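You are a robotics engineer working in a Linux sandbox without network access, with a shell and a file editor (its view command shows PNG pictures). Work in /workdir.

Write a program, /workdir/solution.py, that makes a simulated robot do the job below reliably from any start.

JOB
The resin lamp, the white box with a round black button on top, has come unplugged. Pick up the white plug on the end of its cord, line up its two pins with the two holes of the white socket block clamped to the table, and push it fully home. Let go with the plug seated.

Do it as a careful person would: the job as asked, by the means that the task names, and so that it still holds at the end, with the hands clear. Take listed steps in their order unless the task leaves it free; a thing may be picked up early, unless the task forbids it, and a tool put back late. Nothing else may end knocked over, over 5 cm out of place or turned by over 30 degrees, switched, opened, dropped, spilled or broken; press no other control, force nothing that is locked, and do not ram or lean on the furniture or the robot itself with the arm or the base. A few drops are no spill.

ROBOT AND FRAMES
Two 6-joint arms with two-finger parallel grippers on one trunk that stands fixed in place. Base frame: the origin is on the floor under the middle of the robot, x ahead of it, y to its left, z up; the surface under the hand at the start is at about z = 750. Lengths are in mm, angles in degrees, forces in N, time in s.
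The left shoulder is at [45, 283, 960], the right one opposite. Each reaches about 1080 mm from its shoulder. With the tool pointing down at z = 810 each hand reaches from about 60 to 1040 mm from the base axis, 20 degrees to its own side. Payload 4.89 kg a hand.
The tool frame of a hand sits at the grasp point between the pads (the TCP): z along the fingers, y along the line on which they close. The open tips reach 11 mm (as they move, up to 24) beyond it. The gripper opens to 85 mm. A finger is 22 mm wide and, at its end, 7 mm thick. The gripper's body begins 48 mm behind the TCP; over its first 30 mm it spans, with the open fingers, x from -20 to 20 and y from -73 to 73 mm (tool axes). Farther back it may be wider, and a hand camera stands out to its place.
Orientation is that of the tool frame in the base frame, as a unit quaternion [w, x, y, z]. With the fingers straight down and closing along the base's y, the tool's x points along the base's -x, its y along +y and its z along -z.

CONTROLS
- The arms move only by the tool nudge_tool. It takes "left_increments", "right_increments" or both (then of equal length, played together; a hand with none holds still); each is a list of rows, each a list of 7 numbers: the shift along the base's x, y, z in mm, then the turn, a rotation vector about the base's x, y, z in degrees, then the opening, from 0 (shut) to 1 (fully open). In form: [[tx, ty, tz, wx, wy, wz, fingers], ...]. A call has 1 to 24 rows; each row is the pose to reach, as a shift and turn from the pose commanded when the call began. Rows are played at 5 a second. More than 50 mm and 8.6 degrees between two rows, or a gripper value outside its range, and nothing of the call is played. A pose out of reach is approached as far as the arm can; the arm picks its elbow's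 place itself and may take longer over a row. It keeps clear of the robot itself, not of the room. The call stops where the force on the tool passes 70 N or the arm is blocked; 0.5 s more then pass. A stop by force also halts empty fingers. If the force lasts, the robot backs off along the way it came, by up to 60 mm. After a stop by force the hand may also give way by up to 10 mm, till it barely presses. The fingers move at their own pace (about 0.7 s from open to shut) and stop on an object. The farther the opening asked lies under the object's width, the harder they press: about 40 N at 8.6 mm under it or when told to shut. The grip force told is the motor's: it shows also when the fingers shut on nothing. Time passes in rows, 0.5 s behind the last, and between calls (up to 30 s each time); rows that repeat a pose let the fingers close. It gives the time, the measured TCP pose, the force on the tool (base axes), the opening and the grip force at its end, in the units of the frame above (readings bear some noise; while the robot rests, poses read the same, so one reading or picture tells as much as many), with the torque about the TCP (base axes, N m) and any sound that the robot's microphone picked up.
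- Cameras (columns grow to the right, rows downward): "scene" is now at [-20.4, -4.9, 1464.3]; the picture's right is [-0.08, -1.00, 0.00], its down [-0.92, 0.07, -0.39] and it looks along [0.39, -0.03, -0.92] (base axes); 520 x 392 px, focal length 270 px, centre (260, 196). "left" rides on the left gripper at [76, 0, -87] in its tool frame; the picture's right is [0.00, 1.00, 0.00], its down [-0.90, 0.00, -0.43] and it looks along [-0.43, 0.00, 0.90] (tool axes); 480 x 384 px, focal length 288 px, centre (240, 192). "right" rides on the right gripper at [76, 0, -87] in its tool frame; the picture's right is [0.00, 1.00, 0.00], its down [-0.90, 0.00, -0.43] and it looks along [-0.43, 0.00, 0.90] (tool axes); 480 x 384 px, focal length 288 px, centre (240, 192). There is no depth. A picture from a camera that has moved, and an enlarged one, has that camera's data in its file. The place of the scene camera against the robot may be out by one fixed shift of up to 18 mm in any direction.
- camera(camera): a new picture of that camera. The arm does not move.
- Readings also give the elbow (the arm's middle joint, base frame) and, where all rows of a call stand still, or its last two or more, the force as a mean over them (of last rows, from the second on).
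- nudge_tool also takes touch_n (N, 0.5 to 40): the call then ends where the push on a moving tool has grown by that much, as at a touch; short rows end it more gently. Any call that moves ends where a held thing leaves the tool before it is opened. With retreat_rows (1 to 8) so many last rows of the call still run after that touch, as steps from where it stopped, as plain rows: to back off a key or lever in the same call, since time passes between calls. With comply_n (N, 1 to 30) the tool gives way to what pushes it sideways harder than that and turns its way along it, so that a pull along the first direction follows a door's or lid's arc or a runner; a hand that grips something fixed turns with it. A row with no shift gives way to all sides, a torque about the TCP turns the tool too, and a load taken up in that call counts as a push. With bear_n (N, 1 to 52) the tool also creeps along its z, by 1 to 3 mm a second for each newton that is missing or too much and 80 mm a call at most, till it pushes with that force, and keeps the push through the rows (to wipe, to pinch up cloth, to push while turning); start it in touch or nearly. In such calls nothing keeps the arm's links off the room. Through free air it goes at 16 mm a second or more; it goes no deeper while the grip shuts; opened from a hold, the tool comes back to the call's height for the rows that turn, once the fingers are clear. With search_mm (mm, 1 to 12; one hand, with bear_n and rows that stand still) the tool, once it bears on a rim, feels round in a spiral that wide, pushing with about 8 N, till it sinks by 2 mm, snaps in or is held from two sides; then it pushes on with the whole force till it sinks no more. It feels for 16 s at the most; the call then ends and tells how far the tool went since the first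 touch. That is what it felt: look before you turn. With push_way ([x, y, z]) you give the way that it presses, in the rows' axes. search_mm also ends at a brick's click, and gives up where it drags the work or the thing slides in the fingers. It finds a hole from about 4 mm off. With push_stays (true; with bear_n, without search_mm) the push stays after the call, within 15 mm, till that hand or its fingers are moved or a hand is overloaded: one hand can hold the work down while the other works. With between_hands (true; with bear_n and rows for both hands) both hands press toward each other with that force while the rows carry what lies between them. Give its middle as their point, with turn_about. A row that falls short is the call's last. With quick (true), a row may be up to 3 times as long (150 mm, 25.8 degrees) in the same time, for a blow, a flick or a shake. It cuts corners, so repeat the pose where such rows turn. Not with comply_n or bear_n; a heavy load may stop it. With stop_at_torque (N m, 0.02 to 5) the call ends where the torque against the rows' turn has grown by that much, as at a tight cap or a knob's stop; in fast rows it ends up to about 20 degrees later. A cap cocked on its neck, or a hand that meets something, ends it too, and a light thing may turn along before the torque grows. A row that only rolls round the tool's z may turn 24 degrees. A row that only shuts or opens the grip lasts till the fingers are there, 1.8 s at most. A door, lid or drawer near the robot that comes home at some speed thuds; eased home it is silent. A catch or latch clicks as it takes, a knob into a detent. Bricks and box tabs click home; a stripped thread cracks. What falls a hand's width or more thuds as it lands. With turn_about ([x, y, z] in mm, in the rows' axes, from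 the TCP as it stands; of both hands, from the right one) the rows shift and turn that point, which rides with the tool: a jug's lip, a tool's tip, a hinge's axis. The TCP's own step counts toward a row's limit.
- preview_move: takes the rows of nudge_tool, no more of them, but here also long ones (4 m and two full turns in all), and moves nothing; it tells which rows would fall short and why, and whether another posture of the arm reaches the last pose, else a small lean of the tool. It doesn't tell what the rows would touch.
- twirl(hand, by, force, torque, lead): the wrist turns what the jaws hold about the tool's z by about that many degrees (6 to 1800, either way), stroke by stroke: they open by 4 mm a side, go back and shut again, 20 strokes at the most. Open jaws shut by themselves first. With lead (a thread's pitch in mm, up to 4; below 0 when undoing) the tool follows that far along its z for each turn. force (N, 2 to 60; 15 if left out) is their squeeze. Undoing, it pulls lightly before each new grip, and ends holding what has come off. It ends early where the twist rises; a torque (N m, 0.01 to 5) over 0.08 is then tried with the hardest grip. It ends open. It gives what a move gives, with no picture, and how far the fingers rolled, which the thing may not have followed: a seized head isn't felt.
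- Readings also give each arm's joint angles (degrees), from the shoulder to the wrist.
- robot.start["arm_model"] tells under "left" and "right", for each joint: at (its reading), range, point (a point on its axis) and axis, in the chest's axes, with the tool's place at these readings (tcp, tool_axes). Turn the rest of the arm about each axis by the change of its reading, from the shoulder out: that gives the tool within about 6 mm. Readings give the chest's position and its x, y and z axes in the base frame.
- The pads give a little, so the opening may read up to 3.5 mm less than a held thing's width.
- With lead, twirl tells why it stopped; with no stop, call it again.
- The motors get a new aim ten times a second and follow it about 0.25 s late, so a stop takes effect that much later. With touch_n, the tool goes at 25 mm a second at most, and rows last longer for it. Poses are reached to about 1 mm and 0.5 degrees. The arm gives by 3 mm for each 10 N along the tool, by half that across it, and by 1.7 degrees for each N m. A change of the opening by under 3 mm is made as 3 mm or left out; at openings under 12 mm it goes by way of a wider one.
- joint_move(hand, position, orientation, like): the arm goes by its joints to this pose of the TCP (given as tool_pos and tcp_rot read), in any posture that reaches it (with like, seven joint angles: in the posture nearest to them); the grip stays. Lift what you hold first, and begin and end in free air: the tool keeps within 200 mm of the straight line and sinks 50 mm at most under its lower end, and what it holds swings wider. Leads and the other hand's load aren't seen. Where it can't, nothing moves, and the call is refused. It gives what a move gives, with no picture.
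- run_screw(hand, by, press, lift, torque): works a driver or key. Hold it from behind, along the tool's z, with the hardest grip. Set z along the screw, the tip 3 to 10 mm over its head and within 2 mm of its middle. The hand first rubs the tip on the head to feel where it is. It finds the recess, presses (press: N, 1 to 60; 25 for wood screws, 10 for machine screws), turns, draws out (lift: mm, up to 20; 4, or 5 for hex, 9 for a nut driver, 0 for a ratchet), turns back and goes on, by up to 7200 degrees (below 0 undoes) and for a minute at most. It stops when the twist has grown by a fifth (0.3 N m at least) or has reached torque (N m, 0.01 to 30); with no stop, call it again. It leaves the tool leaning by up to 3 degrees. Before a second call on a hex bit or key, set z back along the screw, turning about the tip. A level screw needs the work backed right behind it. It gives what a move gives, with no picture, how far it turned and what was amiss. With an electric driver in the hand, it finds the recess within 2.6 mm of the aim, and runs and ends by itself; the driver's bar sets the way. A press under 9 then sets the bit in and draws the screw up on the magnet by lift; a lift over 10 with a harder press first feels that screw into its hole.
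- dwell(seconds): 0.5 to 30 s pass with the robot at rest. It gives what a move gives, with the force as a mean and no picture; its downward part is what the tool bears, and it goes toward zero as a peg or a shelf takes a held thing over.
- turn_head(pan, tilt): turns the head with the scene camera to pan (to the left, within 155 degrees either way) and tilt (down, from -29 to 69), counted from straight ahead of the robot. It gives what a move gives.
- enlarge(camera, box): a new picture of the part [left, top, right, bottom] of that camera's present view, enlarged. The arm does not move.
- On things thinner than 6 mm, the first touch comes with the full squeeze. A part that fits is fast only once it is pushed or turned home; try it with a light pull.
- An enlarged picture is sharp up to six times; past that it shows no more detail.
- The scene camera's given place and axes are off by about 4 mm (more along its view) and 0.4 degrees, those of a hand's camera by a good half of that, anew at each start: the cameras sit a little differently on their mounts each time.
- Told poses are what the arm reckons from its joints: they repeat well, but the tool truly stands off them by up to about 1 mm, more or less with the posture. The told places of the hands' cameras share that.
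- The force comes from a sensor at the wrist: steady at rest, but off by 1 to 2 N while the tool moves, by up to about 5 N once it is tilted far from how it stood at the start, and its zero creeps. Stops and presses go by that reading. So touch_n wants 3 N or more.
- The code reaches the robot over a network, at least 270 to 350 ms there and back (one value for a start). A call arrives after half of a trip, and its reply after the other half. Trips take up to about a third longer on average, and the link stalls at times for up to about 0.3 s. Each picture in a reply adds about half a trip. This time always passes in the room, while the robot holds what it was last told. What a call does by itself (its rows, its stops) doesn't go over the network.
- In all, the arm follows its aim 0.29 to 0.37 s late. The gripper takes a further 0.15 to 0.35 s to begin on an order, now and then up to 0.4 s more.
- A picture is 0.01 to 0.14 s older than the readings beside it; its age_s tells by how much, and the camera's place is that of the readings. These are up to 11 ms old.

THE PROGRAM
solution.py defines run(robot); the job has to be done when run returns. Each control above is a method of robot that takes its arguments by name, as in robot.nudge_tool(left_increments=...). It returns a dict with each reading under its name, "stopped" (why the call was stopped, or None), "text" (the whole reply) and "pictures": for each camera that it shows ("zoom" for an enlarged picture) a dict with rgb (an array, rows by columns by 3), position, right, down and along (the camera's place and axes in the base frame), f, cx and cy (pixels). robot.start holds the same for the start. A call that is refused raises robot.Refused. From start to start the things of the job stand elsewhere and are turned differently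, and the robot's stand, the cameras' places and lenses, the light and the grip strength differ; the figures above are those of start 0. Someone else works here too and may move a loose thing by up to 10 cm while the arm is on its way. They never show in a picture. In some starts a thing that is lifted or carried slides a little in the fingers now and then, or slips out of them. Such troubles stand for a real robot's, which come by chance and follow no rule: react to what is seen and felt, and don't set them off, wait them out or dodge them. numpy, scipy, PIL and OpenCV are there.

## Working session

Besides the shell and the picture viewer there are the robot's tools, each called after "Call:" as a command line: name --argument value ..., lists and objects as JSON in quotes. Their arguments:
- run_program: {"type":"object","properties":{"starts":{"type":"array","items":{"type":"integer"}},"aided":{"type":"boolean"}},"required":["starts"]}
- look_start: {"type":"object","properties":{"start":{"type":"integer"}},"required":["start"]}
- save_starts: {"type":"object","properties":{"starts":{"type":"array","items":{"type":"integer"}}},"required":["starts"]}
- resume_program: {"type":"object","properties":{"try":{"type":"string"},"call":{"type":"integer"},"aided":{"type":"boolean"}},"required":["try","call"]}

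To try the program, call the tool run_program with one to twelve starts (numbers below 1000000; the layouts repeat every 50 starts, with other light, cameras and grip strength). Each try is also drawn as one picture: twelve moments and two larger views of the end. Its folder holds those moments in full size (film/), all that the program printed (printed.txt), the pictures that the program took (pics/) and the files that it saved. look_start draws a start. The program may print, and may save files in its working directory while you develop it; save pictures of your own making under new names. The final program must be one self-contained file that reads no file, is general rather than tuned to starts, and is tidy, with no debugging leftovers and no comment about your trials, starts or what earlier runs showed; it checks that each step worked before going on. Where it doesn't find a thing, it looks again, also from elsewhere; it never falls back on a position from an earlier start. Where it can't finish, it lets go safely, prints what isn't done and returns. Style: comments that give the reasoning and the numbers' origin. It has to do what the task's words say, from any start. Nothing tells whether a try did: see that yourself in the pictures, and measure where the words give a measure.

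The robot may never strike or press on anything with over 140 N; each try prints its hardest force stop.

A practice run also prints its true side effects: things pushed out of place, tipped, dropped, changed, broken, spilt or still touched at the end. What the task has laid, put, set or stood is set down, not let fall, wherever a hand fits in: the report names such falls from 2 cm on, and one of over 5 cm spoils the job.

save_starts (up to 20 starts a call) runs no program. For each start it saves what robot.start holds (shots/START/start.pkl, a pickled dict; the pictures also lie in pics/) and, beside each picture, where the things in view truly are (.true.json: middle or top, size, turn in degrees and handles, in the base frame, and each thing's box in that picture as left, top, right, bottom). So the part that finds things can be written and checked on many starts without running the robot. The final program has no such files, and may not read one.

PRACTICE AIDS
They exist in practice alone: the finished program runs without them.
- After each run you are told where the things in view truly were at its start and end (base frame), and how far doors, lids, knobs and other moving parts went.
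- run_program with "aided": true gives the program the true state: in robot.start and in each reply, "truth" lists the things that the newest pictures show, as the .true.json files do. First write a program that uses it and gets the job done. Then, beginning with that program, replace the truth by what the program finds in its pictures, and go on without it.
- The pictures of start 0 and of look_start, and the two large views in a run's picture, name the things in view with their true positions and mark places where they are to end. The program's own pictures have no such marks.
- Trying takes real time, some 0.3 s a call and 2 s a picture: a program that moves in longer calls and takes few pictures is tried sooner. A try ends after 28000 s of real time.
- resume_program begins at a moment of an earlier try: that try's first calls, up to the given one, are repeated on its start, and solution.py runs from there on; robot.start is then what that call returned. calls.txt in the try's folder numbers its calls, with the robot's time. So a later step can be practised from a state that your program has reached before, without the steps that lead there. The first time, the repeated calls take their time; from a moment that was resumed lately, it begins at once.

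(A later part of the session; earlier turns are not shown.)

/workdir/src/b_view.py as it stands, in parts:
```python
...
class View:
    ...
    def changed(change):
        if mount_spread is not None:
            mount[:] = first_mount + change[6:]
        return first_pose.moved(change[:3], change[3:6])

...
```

```bash
cd /workdir
cat > tr.sh <<'EOF'
#!/bin/sh
# ./tr.sh run_folder [from] [to]: compact trace
grep -v "fit socket\|fell short" runs/$1/trace.txt | sed -e 's/stopped in row \([0-9]*\) (left hand): /STOP\1 /; s/the force on the tool changed.*/touch/; s/, / /g; s/  */ /g' | sed -n "${2:-1},${3:-60}p" | cut -c1-200
EOF
chmod +x tr.sh; ./tr.sh 011_start10 1 42; echo; ./tr.sh 011_start24 1 14
```

```text
 21.5 socket True [305.3 60.2 792.8] hd-0.3 z[-0. 0.] mount [-1.9 0.7 -0.8 -0.2 0. 0.1]
 54.3 find_plug [538.3 41.2 777.8] [533.2 41.8 780.7] hd-164.7 z[ 0.2 -0.8] 0.97
 54.3 plan caught False 306 bulge -117 w 7.0 29.0 cost 48.0 0.0 tool [ 3.3 -39.9 20.5] pick [-11.1 -13.2 -76.1] place [ 9.7 -15.1 -1.6] cord 180 True
 67.5 #38 l 8 {'touch_n': 6} [506.3 91.1 859.3] F [-1.5 0.1 -1.2] T [-0.04 -0.2 0.06] w 29.3 0.1 
 67.5 fit plug_outlines 0.92 [-0.5 0.7 0.5] 
 71.5 #40 l 8 {'touch_n': 6} [518.5 80.0 801.2] F [-2.1 0.2 -1.0] T [-0.04 -0.28 0.07] w 29.3 0.1 
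 73.2 #41 l 1 {} [518.5 80.0 801.4] F [-1.6 0.8 -0.5] T [-0.04 -0.22 0.03] w 4.8 45.2 
 73.2 grip 0.35 slid [-0.8 0.1 0.4] [0.2 0.3 0.3] tips [227.5 -16.7 -42.6] tilt [-0.2 0. ] hd -164.8 
 78.8 #43 l 8 {'touch_n': 8} [518.8 79.7 898.7] F [-2.3 -0.8 -3.1] T [-0.08 -0.24 0.06] w 4.8 45.2 
 78.8 grip 0.36 slid [-0.8 0.1 0.4] [0.2 0.3 0.3] tips [227.9 -17. 54.7] tilt [-0.2 0. ] hd -164.7 
 90.7 #45 l 18 {'touch_n': 8} [265.7 56.6 899.5] F [1.1 -0.1 -2.3] T [-0.01 0.03 0.04] w 4.8 44.9 
 90.7 grip 0.39 slid [-0.8 0.1 0.4] [0.2 0.3 0.3] tips [ 0.3 0.2 55.5] tilt [-0. -0.2] hd -90.3 
 98.3 #48 r 4 {'touch_n': 6} [307.0 -130.8 924.6] F [1.1 0.5 -2.1] T [0.19 0.14 0.17] w 85.3 0.1 
 98.3 grip 0.41 slid [-0.8 0.1 0.4] [0.2 0.3 0.3] tips [ 0.3 0.2 55.5] tilt [-0. -0.2] hd -90.3 side
 102.6 #51 l 5 {'touch_n': 14} [264.8 56.3 848.3] F [-1.0 0.8 0.5] T [0.07 0.06 0.02] w 4.8 44.7 
 102.6 grip 0.59 slid [-0.1 1.8 0.3] [ 0.1 23.6 -1.6] tips [ 1.1 11.4 6.6] tilt [ -0.2 -22.9] hd -92.4 side
 105.7 #54 l 5 {'touch_n': 14} [264.2 64.9 847.6] F [-2.1 1.5 -1.0] T [-0.09 -0.12 0.0] w 4.8 44.5 
 105.7 grip 0.58 slid [0.5 1.5 0.3] [ 0.1 27.8 -0.2] tips [0.1 2.3 4. ] tilt [ 0.3 -4. ] hd -88.7 side
 108.1 #57 l 2 {'touch_n': 14} [263.6 67.3 847.5] F [-2.9 1.2 -1.9] T [-0.09 -0.27 0.07] w 4.8 44.8 
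 108.1 grip 0.58 slid [ 2.4 1.5 -0.4] [ 0.2 29. 0.1] tips [-0.3 -1.6 4.8] tilt [-0.1 -1.1] hd -90.1 side
 110.6 #60 l 2 {'touch_n': 14} [264.0 69.7 846.4] F [-2.7 0.9 -1.8] T [-0.06 -0.24 0.05] w 4.8 45.0 
 110.6 grip 0.6 slid [ 2.8 1.7 -0.6] [ 0.1 28.7 0.5] tips [ 0.3 -0.7 4. ] tilt [-0.1 0.3] hd -89.8 side
 114.9 #63 l 10 {'touch_n': 7} [264.1 70.2 830.9] F [-3.0 1.4 0.3] T [-0.05 -0.24 0.05] w 4.8 44.5 
 114.9 grip 0.32 slid [ 2.8 1.7 -0.6] [ 0.1 28.7 0.5] tips [ 0.3 -0.3 -11.6] tilt [-0. 0.3] hd -89.9 side
 119.2 seen_gap inf
 119.2 PRINT Starting over: the plug did not stay in the socket.
 134.2 #75 l 8 {} [445.0 19.6 1093.7] F [-0.6 0.8 -1.4] T [-0.12 -0.1 0.0] w 84.8 0.0 ['heard: thud']
 158.6 find_plug [724.3 -27.8 777.8] [741.3 -35.5 760.5] hd18.9 z[48.6 2.6] 0.42
 182.3 find_plug [637.3 194.2 777.8] [614.9 217.6 775.1] hd-2.5 z[-55.2 -0.6] 0.35
 213.5 find_plug [724.3 -36.8 777.8] [742.1 -35.7 751.4] hd-5.4 z[-46.5 -8.7] 0.44
 237.5 find_plug [ 415.3 -141.8 777.8] [ 409.1 -146.9 804.6] hd32.8 z[ 11.4 -16.9] 0.35
 267.0 find_plug [ 379.3 -102.8 777.8] [362.1 -79.2 793. ] hd29.3 z[11. 14.6] 0.22
 291.4 find_plug [712.3 5.2 777.8] [739. -25.6 761.9] hd-5.1 z[47.1 8. ] 0.44
 322.7 find_plug [718.3 -30.8 777.8] [740.6 -34.7 758.4] hd-15.4 z[-45. -9.2] 0.41
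 347.0 find_plug [361.3 -21.8 777.8] [346.9 -23.6 802.6] hd169.9 z[-47.8 -31.5] 0.34
 377.1 find_plug [721.3 -24.8 777.8] [742.1 -36.5 749.3] hd5.5 z[-44.8 -5.7] 0.43
 400.8 find_plug [637.3 194.2 777.8] [615.3 215.9 770.5] hd168.4 z[54.9 1.2] 0.33
 400.8 PRINT Starting over: the plug was not found.
 433.2 find_plug [721.3 -24.8 777.8] [742. -35.7 752. ] hd-8.7 z[-45.8 -9.5] 0.44
 456.7 find_plug [634.3 194.2 777.8] [617.4 218.7 787.9] hd-141.5 z[54. -2.6] 0.32
 487.9 find_plug [724.3 -36.8 777.8] [741. -34.9 758.4] hd32.8 z[50.1 -0.2] 0.43
 512.4 find_plug [ 415.3 -141.8 777.8] [ 408.7 -146.8 804.8] hd-146.8 z[-1.3 10.4] 0.34

 23.5 socket True [254.9 59.3 792.9] hd0.0 z[-0. 0.] mount [-0.7 1.3 -1.8 -0.1 -0.1 0.1]
 58.6 find_plug [ 433.9 -280.7 777.9] [ 404.4 -265. 784.8] hd177.4 z[ 0.1 -57.3] 0.41
 85.0 find_plug [580.9 193.3 777.9] [591.2 220.2 788.9] hd-176.7 z[55.8 0. ] 0.31
 118.0 find_plug [670.9 -34.7 777.9] [691.8 -37.5 747.8] hd-179.6 z[44.6 7.3] 0.44
 143.3 find_plug [ 367.9 -118.7 777.9] [ 342.3 -134. 790.5] hd-93.7 z[ 15.5 -26.6] 0.13
 175.3 find_plug [664.9 4.3 777.9] [688.8 -27.1 763.8] hd169.6 z[52.6 6.6] 0.45
 202.4 find_plug [346.9 256.3 777.9] [371.5 251.5 804. ] hd-16.3 z[ 4.5 57.1] 0.34
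 236.7 find_plug [664.9 -31.7 777.9] [689. -26.3 758.5] hd-151.9 z[-47.9 1.7] 0.41
 264.0 find_plug [ 358.9 -373.7 777.9] [ 339.5 -357.4 799.8] hd-112.8 z[-6.8 48.7] 0.31
 296.4 find_plug [583.9 193.3 777.9] [565.9 220.2 777.4] hd174.2 z[-53.8 -0.3] 0.34
 322.1 find_plug [628.9 298.3 777.9] [651.2 284.7 764.6] hd-48.9 z[-54.8 -2.1] 0.28
 322.1 PRINT Starting over: the plug was not found.
 359.6 find_plug [628.9 298.3 777.9] [649. 294.2 769.5] hd93.1 z[-57.3 -0.7] 0.31
 388.1 find_plug [ 433.9 -280.7 777.9] [ 407.3 -264.8 784.1] hd153.9 z[ 0. -57.3] 0.4
```

```bash
cd /workdir && ls && wc -l src/*.py && cat build.sh tr.sh && cat src/a_head.py src/b_view.py
```

```text
__pycache__
build.sh
dev
devlib.py
e1.py
e2.py
e3.py
e4.py
e5.py
mont.py
mt.py
pics
runs
shots
solution.py
src
start0
tab.py
tr.sh
v1.py
  115 src/a_head.py
  186 src/b_view.py
   68 src/c_socket.py
  134 src/d_plug.py
   53 src/e_cord.py
   76 src/f_room.py
   95 src/g_hand.py
  109 src/h_plan.py
  321 src/i_job.py
 1157 total
#!/bin/sh
# ./build.sh        -> final program;  ./build.sh dev/trace.py -> with the development trace
cd /workdir && cat src/*.py "$@" > solution.py && python -m py_compile solution.py && wc -l solution.py
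#!/bin/sh
# ./tr.sh run_folder [from] [to]: compact trace
grep -v "fit socket\|fell short" runs/$1/trace.txt | sed -e 's/stopped in row \([0-9]*\) (left hand): /STOP\1 /; s/the force on the tool changed.*/touch/; s/, / /g; s/  */ /g' | sed -n "${2:-1},${3:-60}p" | cut -c1-200
"""Plug the resin lamp's plug into the socket block.

The left hand finds the socket and the plug, picks the plug up, carries it low
over the table and pushes it home. The right hand is a second pair of eyes: it
looks at the plug and the holes from the side. Places are found by fitting the
things' outlines to the edges in the pictures. Lengths in mm, angles in degrees.
"""
import functools
import itertools
from collections import namedtuple

import cv2
import numpy as np
from scipy import ndimage
from scipy.spatial import KDTree
from scipy.spatial.transform import Rotation

X, Y, Z = np.eye(3)
TABLE_Z = 750.0                      # from the task sheet; refined by the socket's height

# The plug, measured in close-ups. Its frame lies in the middle of the body:
# x along the line of the pins, the cord leaves at -y, the pins point to -z.
BODY = np.array([18.0, 20.0, 12.0])  # half sizes
ROUNDING = 6.2
SLEEVE_RADIUS = 5.4                  # the strain relief round the cord
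CORD_END = np.array([0.0, -34.0, 2.0])
PIN_X, PIN_RADIUS, PIN_LENGTH = 9.5, 2.4, 19.0

# The socket, measured likewise. Its frame lies between the holes, on the face:
# y along the holes, x toward the block's short end, which faces the table.
RING_RADIUS, HOLE_RADIUS = 24.85, 2.86
FACE_HEIGHT = 43.0
SOCKET_BOXES = (((-41, -41, -43), (41, 41, 0)),      # face plate
                ((-65, -49, -43), (45, 49, -9)))     # block under it

DOWN = np.diag([-1.0, 1.0, -1.0])    # fingers down, closing along the base's y


# ---------------------------------------------------------------- geometry

def turn(vector):
    """Rotation matrix (or matrices) of a rotation vector in degrees."""
    return Rotation.from_rotvec(vector, degrees=True).as_matrix()


def turn_vector(matrix):
    return Rotation.from_matrix(matrix).as_rotvec(degrees=True)


def unit(vectors):
    return vectors / np.maximum(np.linalg.norm(vectors, axis=-1, keepdims=True), 1e-9)


def heading(vector):
    return np.degrees(np.arctan2(vector[1], vector[0]))


def wrap(angle):
    return (angle + 180) % 360 - 180


def grid(*axes):
    """All combinations of the axes' values, one to a row."""
    return np.stack(np.meshgrid(*axes, indexing="ij"), -1).reshape(-1, len(axes)).astype(float)


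def circle(radius, count):
    angle = np.linspace(0, 2 * np.pi, count, endpoint=False)
    return radius * np.stack([np.cos(angle), np.sin(angle), 0 * angle], 1)


def box_points(low, high, step):
    """Points on the surface of a box, no farther apart than step."""
    points = grid(*[np.linspace(a, b, int(np.ceil((b - a) / step)) + 1) for a, b in zip(low, high)])
    return points[(np.isclose(points, low) | np.isclose(points, high)).any(1)]


class Pose(namedtuple("Pose", "p R")):
    """A frame: its place p and the matrix R of its axes."""

    def __call__(self, points):
        return np.asarray(points) @ self.R.T + self.p

    def __matmul__(self, other):
        return Pose(self(other.p), self.R @ other.R)

    def inverse(self):
        return Pose(-self.p @ self.R, self.R.T)

    def moved(self, shift, rotation=(0, 0, 0)):
        """Shifted, and turned about its own origin; both in the parent's axes."""
        return Pose(self.p + shift, turn(rotation) @ self.R)

    def gap(self, other):
        """Distance and angle to another pose."""
        return np.linalg.norm(self.p - other.p), np.linalg.norm(turn_vector(self.R @ other.R.T))


def plug_parts():
    """The convex parts of the plug (body, sleeve, two pins) as clouds of corner points."""
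    up, round_ = grid(*[np.linspace(0, np.pi / 2, 5)] * 2).T
    corner = np.stack([np.cos(round_) * np.cos(up), np.sin(round_) * np.cos(up), np.sin(up)], 1)
    body = np.concatenate([sign * (BODY - ROUNDING + ROUNDING * corner)
                           for sign in grid(*[(-1, 1)] * 3)])
    rim = circle(SLEEVE_RADIUS, 20)[:, [0, 2, 1]] + CORD_END
    pin = np.concatenate([circle(radius, 12) - (BODY[2] + length) * Z for radius, length in
                          ((PIN_RADIUS, 0), (PIN_RADIUS, PIN_LENGTH - 2.5), (1.2, PIN_LENGTH))])
    return (np.unique(body.round(3), axis=0), np.concatenate([rim, rim * [1, 0, 1] - BODY * Y]),
            (pin - PIN_X * X, pin + PIN_X * X))


BODY_POINTS, SLEEVE_POINTS, PINS = plug_parts()
PIN_MIDDLE = -(BODY[2] + PIN_LENGTH) * Z      # midway between the two tips
PLUG_POINTS = np.concatenate([BODY_POINTS[::3], SLEEVE_POINTS[::2], *PINS])


# ---------------------------------------------------------------- pictures

class View:
    """One picture with its camera.

    mount is the camera's deviation from its told place, in its own axes (three
    shifts, three angles). Views of one camera share the array, so that a fit
    which improves it improves them all.
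    """

    def __init__(self, picture, mount):
        self.rgb = picture["rgb"]
        axes = np.stack([picture[name] for name in ("right", "down", "along")], 1)
        self.told = Pose(np.array(picture["position"], float), Rotation.from_matrix(axes).as_matrix())
        self.mount = mount
        self.f = picture["f"]
        self.centre = np.array([picture["cx"], picture["cy"]]) - 0.5    # of pixel middles
        self.size = np.array(self.rgb.shape[1::-1])
        # On a log scale an edge is as strong in shadow as in light.
        self.log = cv2.GaussianBlur(np.log(self.rgb.astype(np.float32) + 25), (0, 0), 0.9)
        self.grain = float(np.median(np.linalg.norm(self.log[:, 2:] - self.log[:, :-2], axis=2)))
        self.unhidden = np.ones(self.rgb.shape[:2], np.uint8)

    @property
    def camera(self):
        return self.told @ Pose(self.mount[:3], turn(self.mount[3:]))

    def project(self, points):
        camera = self.camera
        seen = (points - camera.p) @ camera.R
        return self.centre + self.f * seen[..., :2] / np.maximum(seen[..., 2:], 1.0)

    def scale(self, points):
        """Pixels per mm at these points."""
        camera = self.camera
        return self.f / ((points - camera.p) @ camera.R[:, 2])

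    def hide(self, frame, boxes):
        """Disregard the pixels that these boxes, grown by 1.5 mm, cover."""
        for low, high in np.array(boxes, float):
            corners = self.project(frame(grid(*zip(low - 1.5, high + 1.5))))
            cv2.fillConvexPoly(self.unhidden, cv2.convexHull(corners.astype(np.int32)), 0)
        return self

    def shows(self, pixels, margin=0):
        inside = np.clip(pixels, margin, self.size - 1 - margin)
        column, row = np.moveaxis(inside.astype(int), -1, 0)
        return (inside == pixels).all(-1) & (self.unhidden[row, column] > 0)

    def plan(self, image, centre, reach, step):
        """The image as seen from above on a level square; rows along x, columns along y."""
        line = np.arange(-reach, reach + step / 2, step)
        points = (grid(line, line, (0,)) + centre).reshape(len(line), len(line), 3)
        pixels = self.project(points)
        return sample(image, pixels), self.shows(pixels), points


def sample(image, pixels):
    return cv2.remap(image, pixels.astype(np.float32), None, cv2.INTER_LINEAR,
                     borderMode=cv2.BORDER_REPLICATE)


def disc_mean(image, inner, outer):
    """Mean of the image over a ring (radii in pixels) round each pixel."""
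    line = np.arange(-int(outer), int(outer) + 1)
    radius = np.hypot(*np.meshgrid(line, line))
    kernel = ((radius >= inner) & (radius <= outer)).astype(np.float32)
    return cv2.filter2D(image.astype(np.float32), -1, kernel / kernel.sum(), borderType=cv2.BORDER_REPLICATE)


def peaks(score, spacing, count):
    """Indices of the highest local maxima, best first."""
    found = np.argwhere((score == ndimage.maximum_filter(score, spacing)) & (score > 0))
    return [tuple(i) for i in found[np.argsort(-score[tuple(found.T)])][:count]]


def whiteness(view):
    """0 on the brown table, 1 on white plastic: they differ most in blue."""
    blue = view.log[..., 2]
    return np.clip((blue - np.percentile(blue, 45)) / 0.7, 0, 1).astype(np.float32)


def nearest_edges(view, pixels, normals, reach, line):
    """Search along each normal for an edge (or, with line, for a thin dark line).

    Returns its offset in pixels and a weight from 0 (only grain) to 1.
    """
    steps = np.arange(-reach - 2, reach + 3.0)
    across = normals[:, ::-1] * [1, -1]
    profile = sum(sample(view.log, (pixels + k * across)[:, None] + steps[:, None] * normals[:, None])
                  for k in (-2, 0, 2)) / 3
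    if line:
        grey = ndimage.gaussian_filter1d(profile.sum(2), 1.2, axis=1)
        strength = 3 * np.maximum(grey[:, 2:] + grey[:, :-2] - 2 * grey[:, 1:-1], 0)
    else:
        strength = np.linalg.norm(profile[:, 2:] - profile[:, :-2], axis=2)
    before, here, after = strength[:, :-2], strength[:, 1:-1], strength[:, 2:]
    steps = steps[2:-2]
    floor = 3 * view.grain
    # Strength saturates, so that a faint edge nearby can beat a glaring one far off.
    merit = here / (here + floor) * ((here >= before) & (here >= after))
    best = np.argmax(merit * np.exp(-0.5 * (steps / reach) ** 2), axis=1)
    before, here, after, merit = (a[np.arange(len(best)), best] for a in (before, here, after, merit))
    fraction = np.clip(0.5 * (before - after) / (before - 2 * here + after - 1e-9), -0.5, 0.5)
    return steps[best] + fraction, np.clip((merit - 0.2) / 0.4, 0, 1)


# Points of a model that should lie on edges, with their normals in the picture.
Outline = namedtuple("Outline", "points normals line")


def outline_of(view, pose, cloud, spacing):
    """Evenly spaced points on the silhouette of a convex part, and that polygon."""
    pixels = view.project(pose(cloud))
    hull = cv2.convexHull(pixels.astype(np.float32), returnPoints=False)[:, 0]
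    ring = np.append(hull, hull[0])
    sides = np.diff(pixels[ring], axis=0)
    length = np.append(0, np.cumsum(np.linalg.norm(sides, axis=1)))
    at = np.arange(0.5 * spacing, length[-1], spacing)
    points = np.stack([np.interp(at, length, column) for column in cloud[ring].T], 1)
    normals = unit(sides[np.searchsorted(length, at) - 1])[:, ::-1] * [1, -1]
    return Outline(points, normals, False), pixels[hull]


def visible_part(view, pose, outline, covers=()):
    """The outline without the points that the picture doesn't show or that lie in or near the covering polygons."""
    pixels = view.project(pose(outline.points))
    keep = view.shows(pixels, 4)
    for polygon in covers:
        inward = unit(np.roll(polygon, -1, 0) - polygon)[:, ::-1] * [-1, 1]
        keep &= (pixels @ inward.T - (polygon * inward).sum(1)).min(1) < -3
    return Outline(outline.points[keep], outline.normals[keep], outline.line)


def fit(outlines_of, pose, views, reaches, pose_spread, mount_spread=None):
    """Move a model until its outlines lie on the pictures' edges.

    reaches (mm) say how far each round searches. pose_spread is what is known
    beforehand (standard deviations of three shifts and three angles); with
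    mount_spread the views' common camera mount is fitted too. Returns the pose
    and the share of the outline that lies on edges.
    """
    mount = views[0].mount
    first_pose, first_mount = pose, mount.copy()
    known = 1 / np.concatenate([pose_spread, () if mount_spread is None else mount_spread]) ** 2

    def changed(change):
        if mount_spread is not None:
            mount[:] = first_mount + change[6:]
        return first_pose.moved(change[:3], change[3:6])

    change, support = np.zeros(len(known)), 0.0
    for reach in reaches:
        pose = changed(change)
        matches = []
        for view in views:
            scale = view.scale(pose.p)
            for outline in outlines_of(view, pose):
                if len(outline.points):
                    pixels = view.project(pose(outline.points))
                    offset, weight = nearest_edges(view, pixels, outline.normals,
                                                   max(2, round(reach * scale)), outline.line)
                    matches.append((view, outline, pixels + offset[:, None] * outline.normals, scale, weight))
        if not matches:
            return pose, 0.0

        def misses(change):
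            pose = changed(change)
            return np.concatenate([((view.project(pose(outline.points)) - edge) * outline.normals).sum(1) / scale
                                   for view, outline, edge, scale, _ in matches])

        weight = np.concatenate([match[-1] for match in matches])
        miss = misses(change)
        slope = np.stack([(misses(change + 0.01 * e) - miss) / 0.01 for e in np.eye(len(change))], 1)
        step = np.zeros(len(change))
        for width in (1, 0.5, 0.35, 0.25, 0.25):
            # Stray edges lose their say as the width shrinks. A true edge counts as good
            # to 0.3 mm: it is sharper than that, but neighbours share their errors.
            say = weight / (1 + ((miss + slope @ step) / (width * reach)) ** 2) ** 2 / 0.3 ** 2
            step = -np.linalg.solve(slope.T @ (slope * say[:, None]) + np.diag(known),
                                    slope.T @ (say * miss) + known * change)
        change = change + step
        support = float(np.mean(weight * (np.abs(miss + slope @ step) < 0.35)))
    return changed(change), support
```

```bash
cd /workdir && cat src/c_socket.py src/d_plug.py src/e_cord.py
```

```text
# ---------------------------------------------------------------- the socket

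def socket_outlines(view, pose):
    """The printed ring and the rims of the two holes."""
    found = []
    for points, line in ((circle(RING_RADIUS, 72), True),
                         (circle(HOLE_RADIUS, 16) + PIN_X * Y, False),
                         (circle(HOLE_RADIUS, 16) - PIN_X * Y, False)):
        pixels = view.project(pose(points))
        normals = unit(np.roll(pixels, -1, 0) - np.roll(pixels, 1, 0))[:, ::-1] * [1, -1]
        found.append(visible_part(view, pose, Outline(points, normals, line)))
    return found


def socket_candidates(view):
    """White patches of the block's size in a wide picture, likeliest first."""
    step = 4.0
    white, shown, points = view.plan(whiteness(view), [500, 0, TABLE_Z + FACE_HEIGHT], 700, step)
    white = white * shown
    score = disc_mean(white, 0, 40 / step) - disc_mean(white, 70 / step, 90 / step)
    return [points[i] for i in peaks(score, 15, 6) if score[i] > 0.25]


def find_face(view, guess, reach):
    """The socket's pose to about a millimetre from one close picture, or None."""
    step = 0.5
    grey, shown, points = view.plan(view.log.mean(2), guess, reach + 70, step)
    # How much darker each pixel is than its surroundings, for features up to 9 mm wide.
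    dark = cv2.morphologyEx(grey, cv2.MORPH_BLACKHAT, np.ones((19, 19), np.uint8)) * shown
    thin = np.minimum(cv2.morphologyEx(grey, cv2.MORPH_BLACKHAT, np.ones((7, 7), np.uint8)) * shown, 0.08)
    r = RING_RADIUS / step
    ring = disc_mean(thin, r - 1.5, r + 1.5) - np.maximum(disc_mean(thin, r + 4, r + 8),
                                                         disc_mean(thin, r - 8, r - 4))
    ring *= np.linalg.norm(points - guess, axis=2) <= reach
    hole = disc_mean(dark, 0, 2 / step)
    angles = np.arange(0, 180.0, 2)
    around = circle(PIN_X / step, 2 * len(angles))[:, :2]
    best, best_score = None, 0.0
    for index in peaks(ring, 9, 4):
        darkness = ndimage.map_coordinates(hole, (index + around).T, order=1).reshape(2, -1)
        # One hole is enough, as the cord may lie over the other.
        k = np.argmax(darkness.sum(0))
        score = ring[index] * darkness[:, k].sum()
        if ring[index] > 0.008 and darkness[:, k].max() > 0.4 and score > best_score:
            best, best_score = Pose(points[index], turn((angles[k] - 90) * Z)), score
    return best


def short_end_forward(face, views):
    """The socket's pose with x toward the block's short end: the long end is white 55 mm out."""
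    strip = grid(np.linspace(50, 60, 4), np.linspace(-40, 40, 17), (-9,))
    poses = face, face.moved(np.zeros(3), 180 * Z)
    return min(poses, key=lambda pose: sum(sample(whiteness(view), view.project(pose(strip))[None]).mean()
                                           for view in views))



def box_distance(points, low, high):
    """Distance of each point from a box; below zero inside."""
    outside = np.maximum(low - points, points - high)
    return np.linalg.norm(np.maximum(outside, 0), axis=-1) + np.minimum(outside.max(-1), 0)


def clearance(socket, points):
    """Distance of each point from the table and the socket block."""
    local = socket.inverse()(points)
    return np.min([local[..., 2] + FACE_HEIGHT] + [box_distance(local, *box) for box in SOCKET_BOXES], 0)

# ---------------------------------------------------------------- the plug

EDGE_DIRECTIONS = 12


def plug_outlines(view, pose, parts=(BODY_POINTS, SLEEVE_POINTS)):
    """The silhouettes of the plug's parts, less where they overlap."""
    found = [outline_of(view, pose, cloud, 1.5 * view.scale(pose.p)) for cloud in parts]
    return [visible_part(view, pose, outline, [polygon for other, polygon in found if other is not outline])
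            for outline, _ in found]


def body_outline(view, pose):
    return plug_outlines(view, pose, [BODY_POINTS])


def outlines_with_pins(view, pose):
    return plug_outlines(view, pose, [BODY_POINTS, SLEEVE_POINTS, *PINS])


def plug_candidates(view, socket):
    """White lumps of the plug's size in a wide picture from above, likeliest first."""
    step, reach = 3.0, 460.0         # the cord, about 300 mm long, starts 180 mm from the socket
    white, shown, points = view.hide(socket, SOCKET_BOXES).plan(whiteness(view), socket.p - 15 * Z, reach, step)
    white = white * shown
    # The darker half of the surroundings counts, since the lamp may be close by.
    radius = np.hypot(*np.mgrid[-12:13, -12:13]) * step
    around = ndimage.percentile_filter(white, 55, footprint=np.abs(radius - 34) < step / 2)
    score = disc_mean(white, 0, 17 / step) - around - 0.5 * disc_mean(white, 28 / step, 40 / step)
    score[np.linalg.norm(points - socket.p, axis=2) > reach] = 0
    return [points[i] for i in peaks(score, 13, 8) if score[i] > 0.1]


def edge_maps(view, pixel):
    """For each edge direction, a map (one cell to pixel pixels) of how clear an edge lies nearby."""
    gx, gy = (cv2.Sobel(view.log, cv2.CV_32F, *order) / 4 for order in ((1, 0), (0, 1)))
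    size = tuple((view.size / pixel).astype(int))
    spread = cv2.getStructuringElement(cv2.MORPH_ELLIPSE, (2 * int(pixel) + 1,) * 2)
    maps = []
    for cos, sin, _ in circle(1, 2 * EDGE_DIRECTIONS)[:EDGE_DIRECTIONS]:
        across = np.linalg.norm(cos * gx + sin * gy, axis=2)
        along = np.linalg.norm(cos * gy - sin * gx, axis=2)
        strength = np.maximum(across - 2 * along - 2 * view.grain, 0).astype(np.float32)
        clear = cv2.dilate(strength / (strength + 12 * view.grain), spread)
        small = cv2.GaussianBlur(cv2.resize(clear, size, interpolation=cv2.INTER_AREA), (0, 0), 1.0)
        maps.append(np.pad(small, 1))
    return np.array(maps)


def body_edges(view, centre, turns):
    """For each of many turns of the body: points on the six straight edges of its silhouette.

    Returns their pixels relative to the centre's, their direction's number and their weight.
    """
    eye = (view.camera.p - centre) @ turns
    inner, along = BODY - ROUNDING, np.linspace(-0.9, 0.9, 4)
    points = []
    for axis, side in itertools.product(np.eye(3), (-1, 1)):
        touch = 0
        for _ in range(3):           # where the plane through the eye touches the rounded edge
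            normal = side * unit(np.cross(axis, eye - touch))
            touch = np.sign(normal) * inner + ROUNDING * normal
        points.append(touch[:, None] + along[:, None] * inner * axis)
    pixels = view.project(np.einsum("nij,enkj->neki", turns, np.array(points)) + centre)
    side = pixels[:, :, -1] - pixels[:, :, 0]
    direction = np.round(np.arctan2(-side[..., 0], side[..., 1]) / np.pi * EDGE_DIRECTIONS).astype(int)
    length = np.linalg.norm(side, axis=2)
    return ((pixels - view.project(centre)).reshape(len(turns), -1, 2),
            np.repeat(direction % EDGE_DIRECTIONS, len(along), 1),
            np.repeat(length / length.sum(1, keepdims=True), len(along), 1) / len(along))


def rough_poses(views, centres, turns, count):
    """Of all these places and turns of the body, the few distinct ones that match the edges best."""
    middle = centres.mean(0)
    score = np.zeros((len(centres), len(turns)))
    for view in views:
        pixel = 1.2 * view.scale(middle)
        maps = edge_maps(view, pixel)
        offsets, direction, weight = body_edges(view, middle, turns)
        for row, centre in zip(score, centres):
            at = (view.project(centre) + offsets * (view.scale(centre) / view.scale(middle))) / pixel + 1
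            u, v = (np.clip(at[..., k].astype(int), 0, maps.shape[2 - k] - 1) for k in (0, 1))
            row += (maps[direction, v, u] * weight).sum(1)
    found = []
    for index in np.argsort(-score, axis=None)[:600]:
        i, j = np.unravel_index(index, score.shape)
        # The bare body looks the same after a half turn about any of its axes.
        if all(np.linalg.norm(centres[i] - pose.p) > 5 or np.abs((turns[j] * pose.R).sum(0)).min() < 0.95
               for pose in found):
            found.append(Pose(centres[i], turns[j]))
            if len(found) == count:
                break
    return found


def all_turns(step):
    """The body's turns, about step degrees apart, without those that look alike."""
    turns = []
    for tilt in np.arange(0, 90.1, step):
        for way in circle(tilt, max(1, round(360 * np.sin(np.radians(tilt)) / step))):
            turns += [turn(way) @ turn(spin * Z) for spin in np.arange(0, 180, step)]
    return np.array(turns)


def white_middle(views, guess):
    """The place near the guess where the body's core is white, and its surroundings least so, in all views."""
    centres = guess + grid(np.arange(-24, 25, 2), np.arange(-24, 25, 2), np.arange(-20, 21, 4))
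    score = 0
    for view in views:
        shrink = 1.5 * view.scale(guess)
        white = cv2.resize(whiteness(view), None, fx=1 / shrink, fy=1 / shrink, interpolation=cv2.INTER_AREA)
        lump = disc_mean(white, 0, 19 / 1.5) - 0.7 * disc_mean(white, 25 / 1.5, 31 / 1.5)
        score = score + ndimage.map_coordinates(lump, (view.project(centres) / shrink).T[::-1], order=1)
    return centres[np.argmax(score)]


FREE = [5, 5, 5, 15, 15, 15]         # spread of a pose that the pictures alone decide


def find_plug(views, guess, table_z):
    """The plug's pose from close pictures taken from several sides, and its support."""
    middle = white_middle(views, guess)
    steps = np.arange(-7.5, 8, 2.5)
    poses = rough_poses(views, middle + grid(steps, steps, (-6, -2, 2, 6)), all_turns(15), 5)
    body, _ = max((fit(body_outline, pose, views, (4, 3, 2, 1.5, 0.8), FREE) for pose in poses), key=lambda f: f[1])
    # Only the sleeve, which sits off the middle, and the table, which the pins
    # cannot be under, tell the body's four look-alike turns apart.
    poses = [body] + [body @ Pose(np.zeros(3), turn(180 * axis)) for axis in (X, Y, Z)]
    poses = [pose for pose in poses if pose(PLUG_POINTS)[:, 2].min() > table_z - 5] or poses
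    fits = [fit(plug_outlines, pose, views, (0.8, 0.6), FREE) for pose in poses]
    return max(fits, key=lambda f: f[1])



# ---------------------------------------------------------------- the cord

CORD_RADIUS = 3.5
CORD_STEP = 6.0


def cord_likeness(views, socket, points, ways):
    """From 0 to 1: how well the views show a white line through each point along its way."""
    likeness, looks = [], 0
    for view in views:
        pixels = view.project(points)
        across = unit(view.project(points + ways) - pixels)[:, ::-1] * [1, -1] * view.scale(points)[:, None]
        offsets = CORD_RADIUS * np.array([-1.7, -0.5, 0, 0.5, 1.7])
        white = sample(view.log, pixels[:, None] + offsets[:, None] * across[:, None]).min(2)
        sight = unit(view.camera.p - points)
        shown = view.shows(pixels, 6) & (clearance(socket, points + grid((12, 24, 36))[:, None] * sight).min(0) > 0)
        likeness.append(shown * np.clip((white[:, 1:4].mean(1) - white[:, ::4].max(1)) / 0.25, 0, 1))
        looks = looks + shown
    # The best view is left out: alone it would agree with every point on its ray.
    return (np.sum(likeness, 0) - np.max(likeness, 0)) / np.maximum(looks - 1, 2)


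def follow_cord(views, socket, plug):
    """Points along the cord from the plug on, as far as it shows (a beam search in space)."""
    bends = np.concatenate([np.zeros((1, 3)), circle(0.25, 6), circle(0.55, 12)])
    paths, ways, scores = plug(CORD_END)[None, None], -plug.R[None, :, 1], np.zeros(1)
    best, best_score = paths[0], 0.0
    for _ in range(60):
        side = unit(np.cross(ways, Z + 0.01 * X))
        ways = unit(ways[:, None] + bends[:, :1] * side[:, None]
                    + bends[:, 1:2] * np.cross(ways, side)[:, None]).reshape(-1, 3)
        paths = np.repeat(paths, len(bends), 0)
        ends = paths[:, -1] + CORD_STEP * ways
        # A step pays if a quarter of the views agree; bends and climbs cost a little.
        scores = ((scores[:, None] - 0.7 * (bends ** 2).sum(1)).ravel() - 0.3 * ways[:, 2] ** 2
                  + cord_likeness(views, socket, ends, ways) - 0.25)
        scores[(clearance(socket, ends) < 0) | (ends[:, 2] > socket.p[2] + 40)] = -np.inf
        # The search must not turn round and run back along the same stretch.
        scores[(np.linalg.norm((paths[:, :-4] - ends[:, None])[..., :2], axis=2) < 10).any(1)] = -np.inf
        order = np.argsort(-scores)
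        _, first = np.unique((ends[order] / 2.5).round(), axis=0, return_index=True)
        keep = order[np.sort(first)[:120]]
        paths, ways, scores = np.concatenate([paths, ends[:, None]], 1)[keep], ways[keep], scores[keep]
        if scores[0] > best_score:
            best, best_score = paths[0], scores[0]
        elif scores[0] < best_score - 3:
            break
    # Where it dives under the block, the search may jump to the piece that comes out again.
    local = socket.inverse()(best)
    at_foot = (box_distance(local, *SOCKET_BOXES[1]) < 7) & (local[:, 2] < 12 - FACE_HEIGHT)
    return best[:np.argmax(at_foot) + 1] if at_foot.any() else best
```

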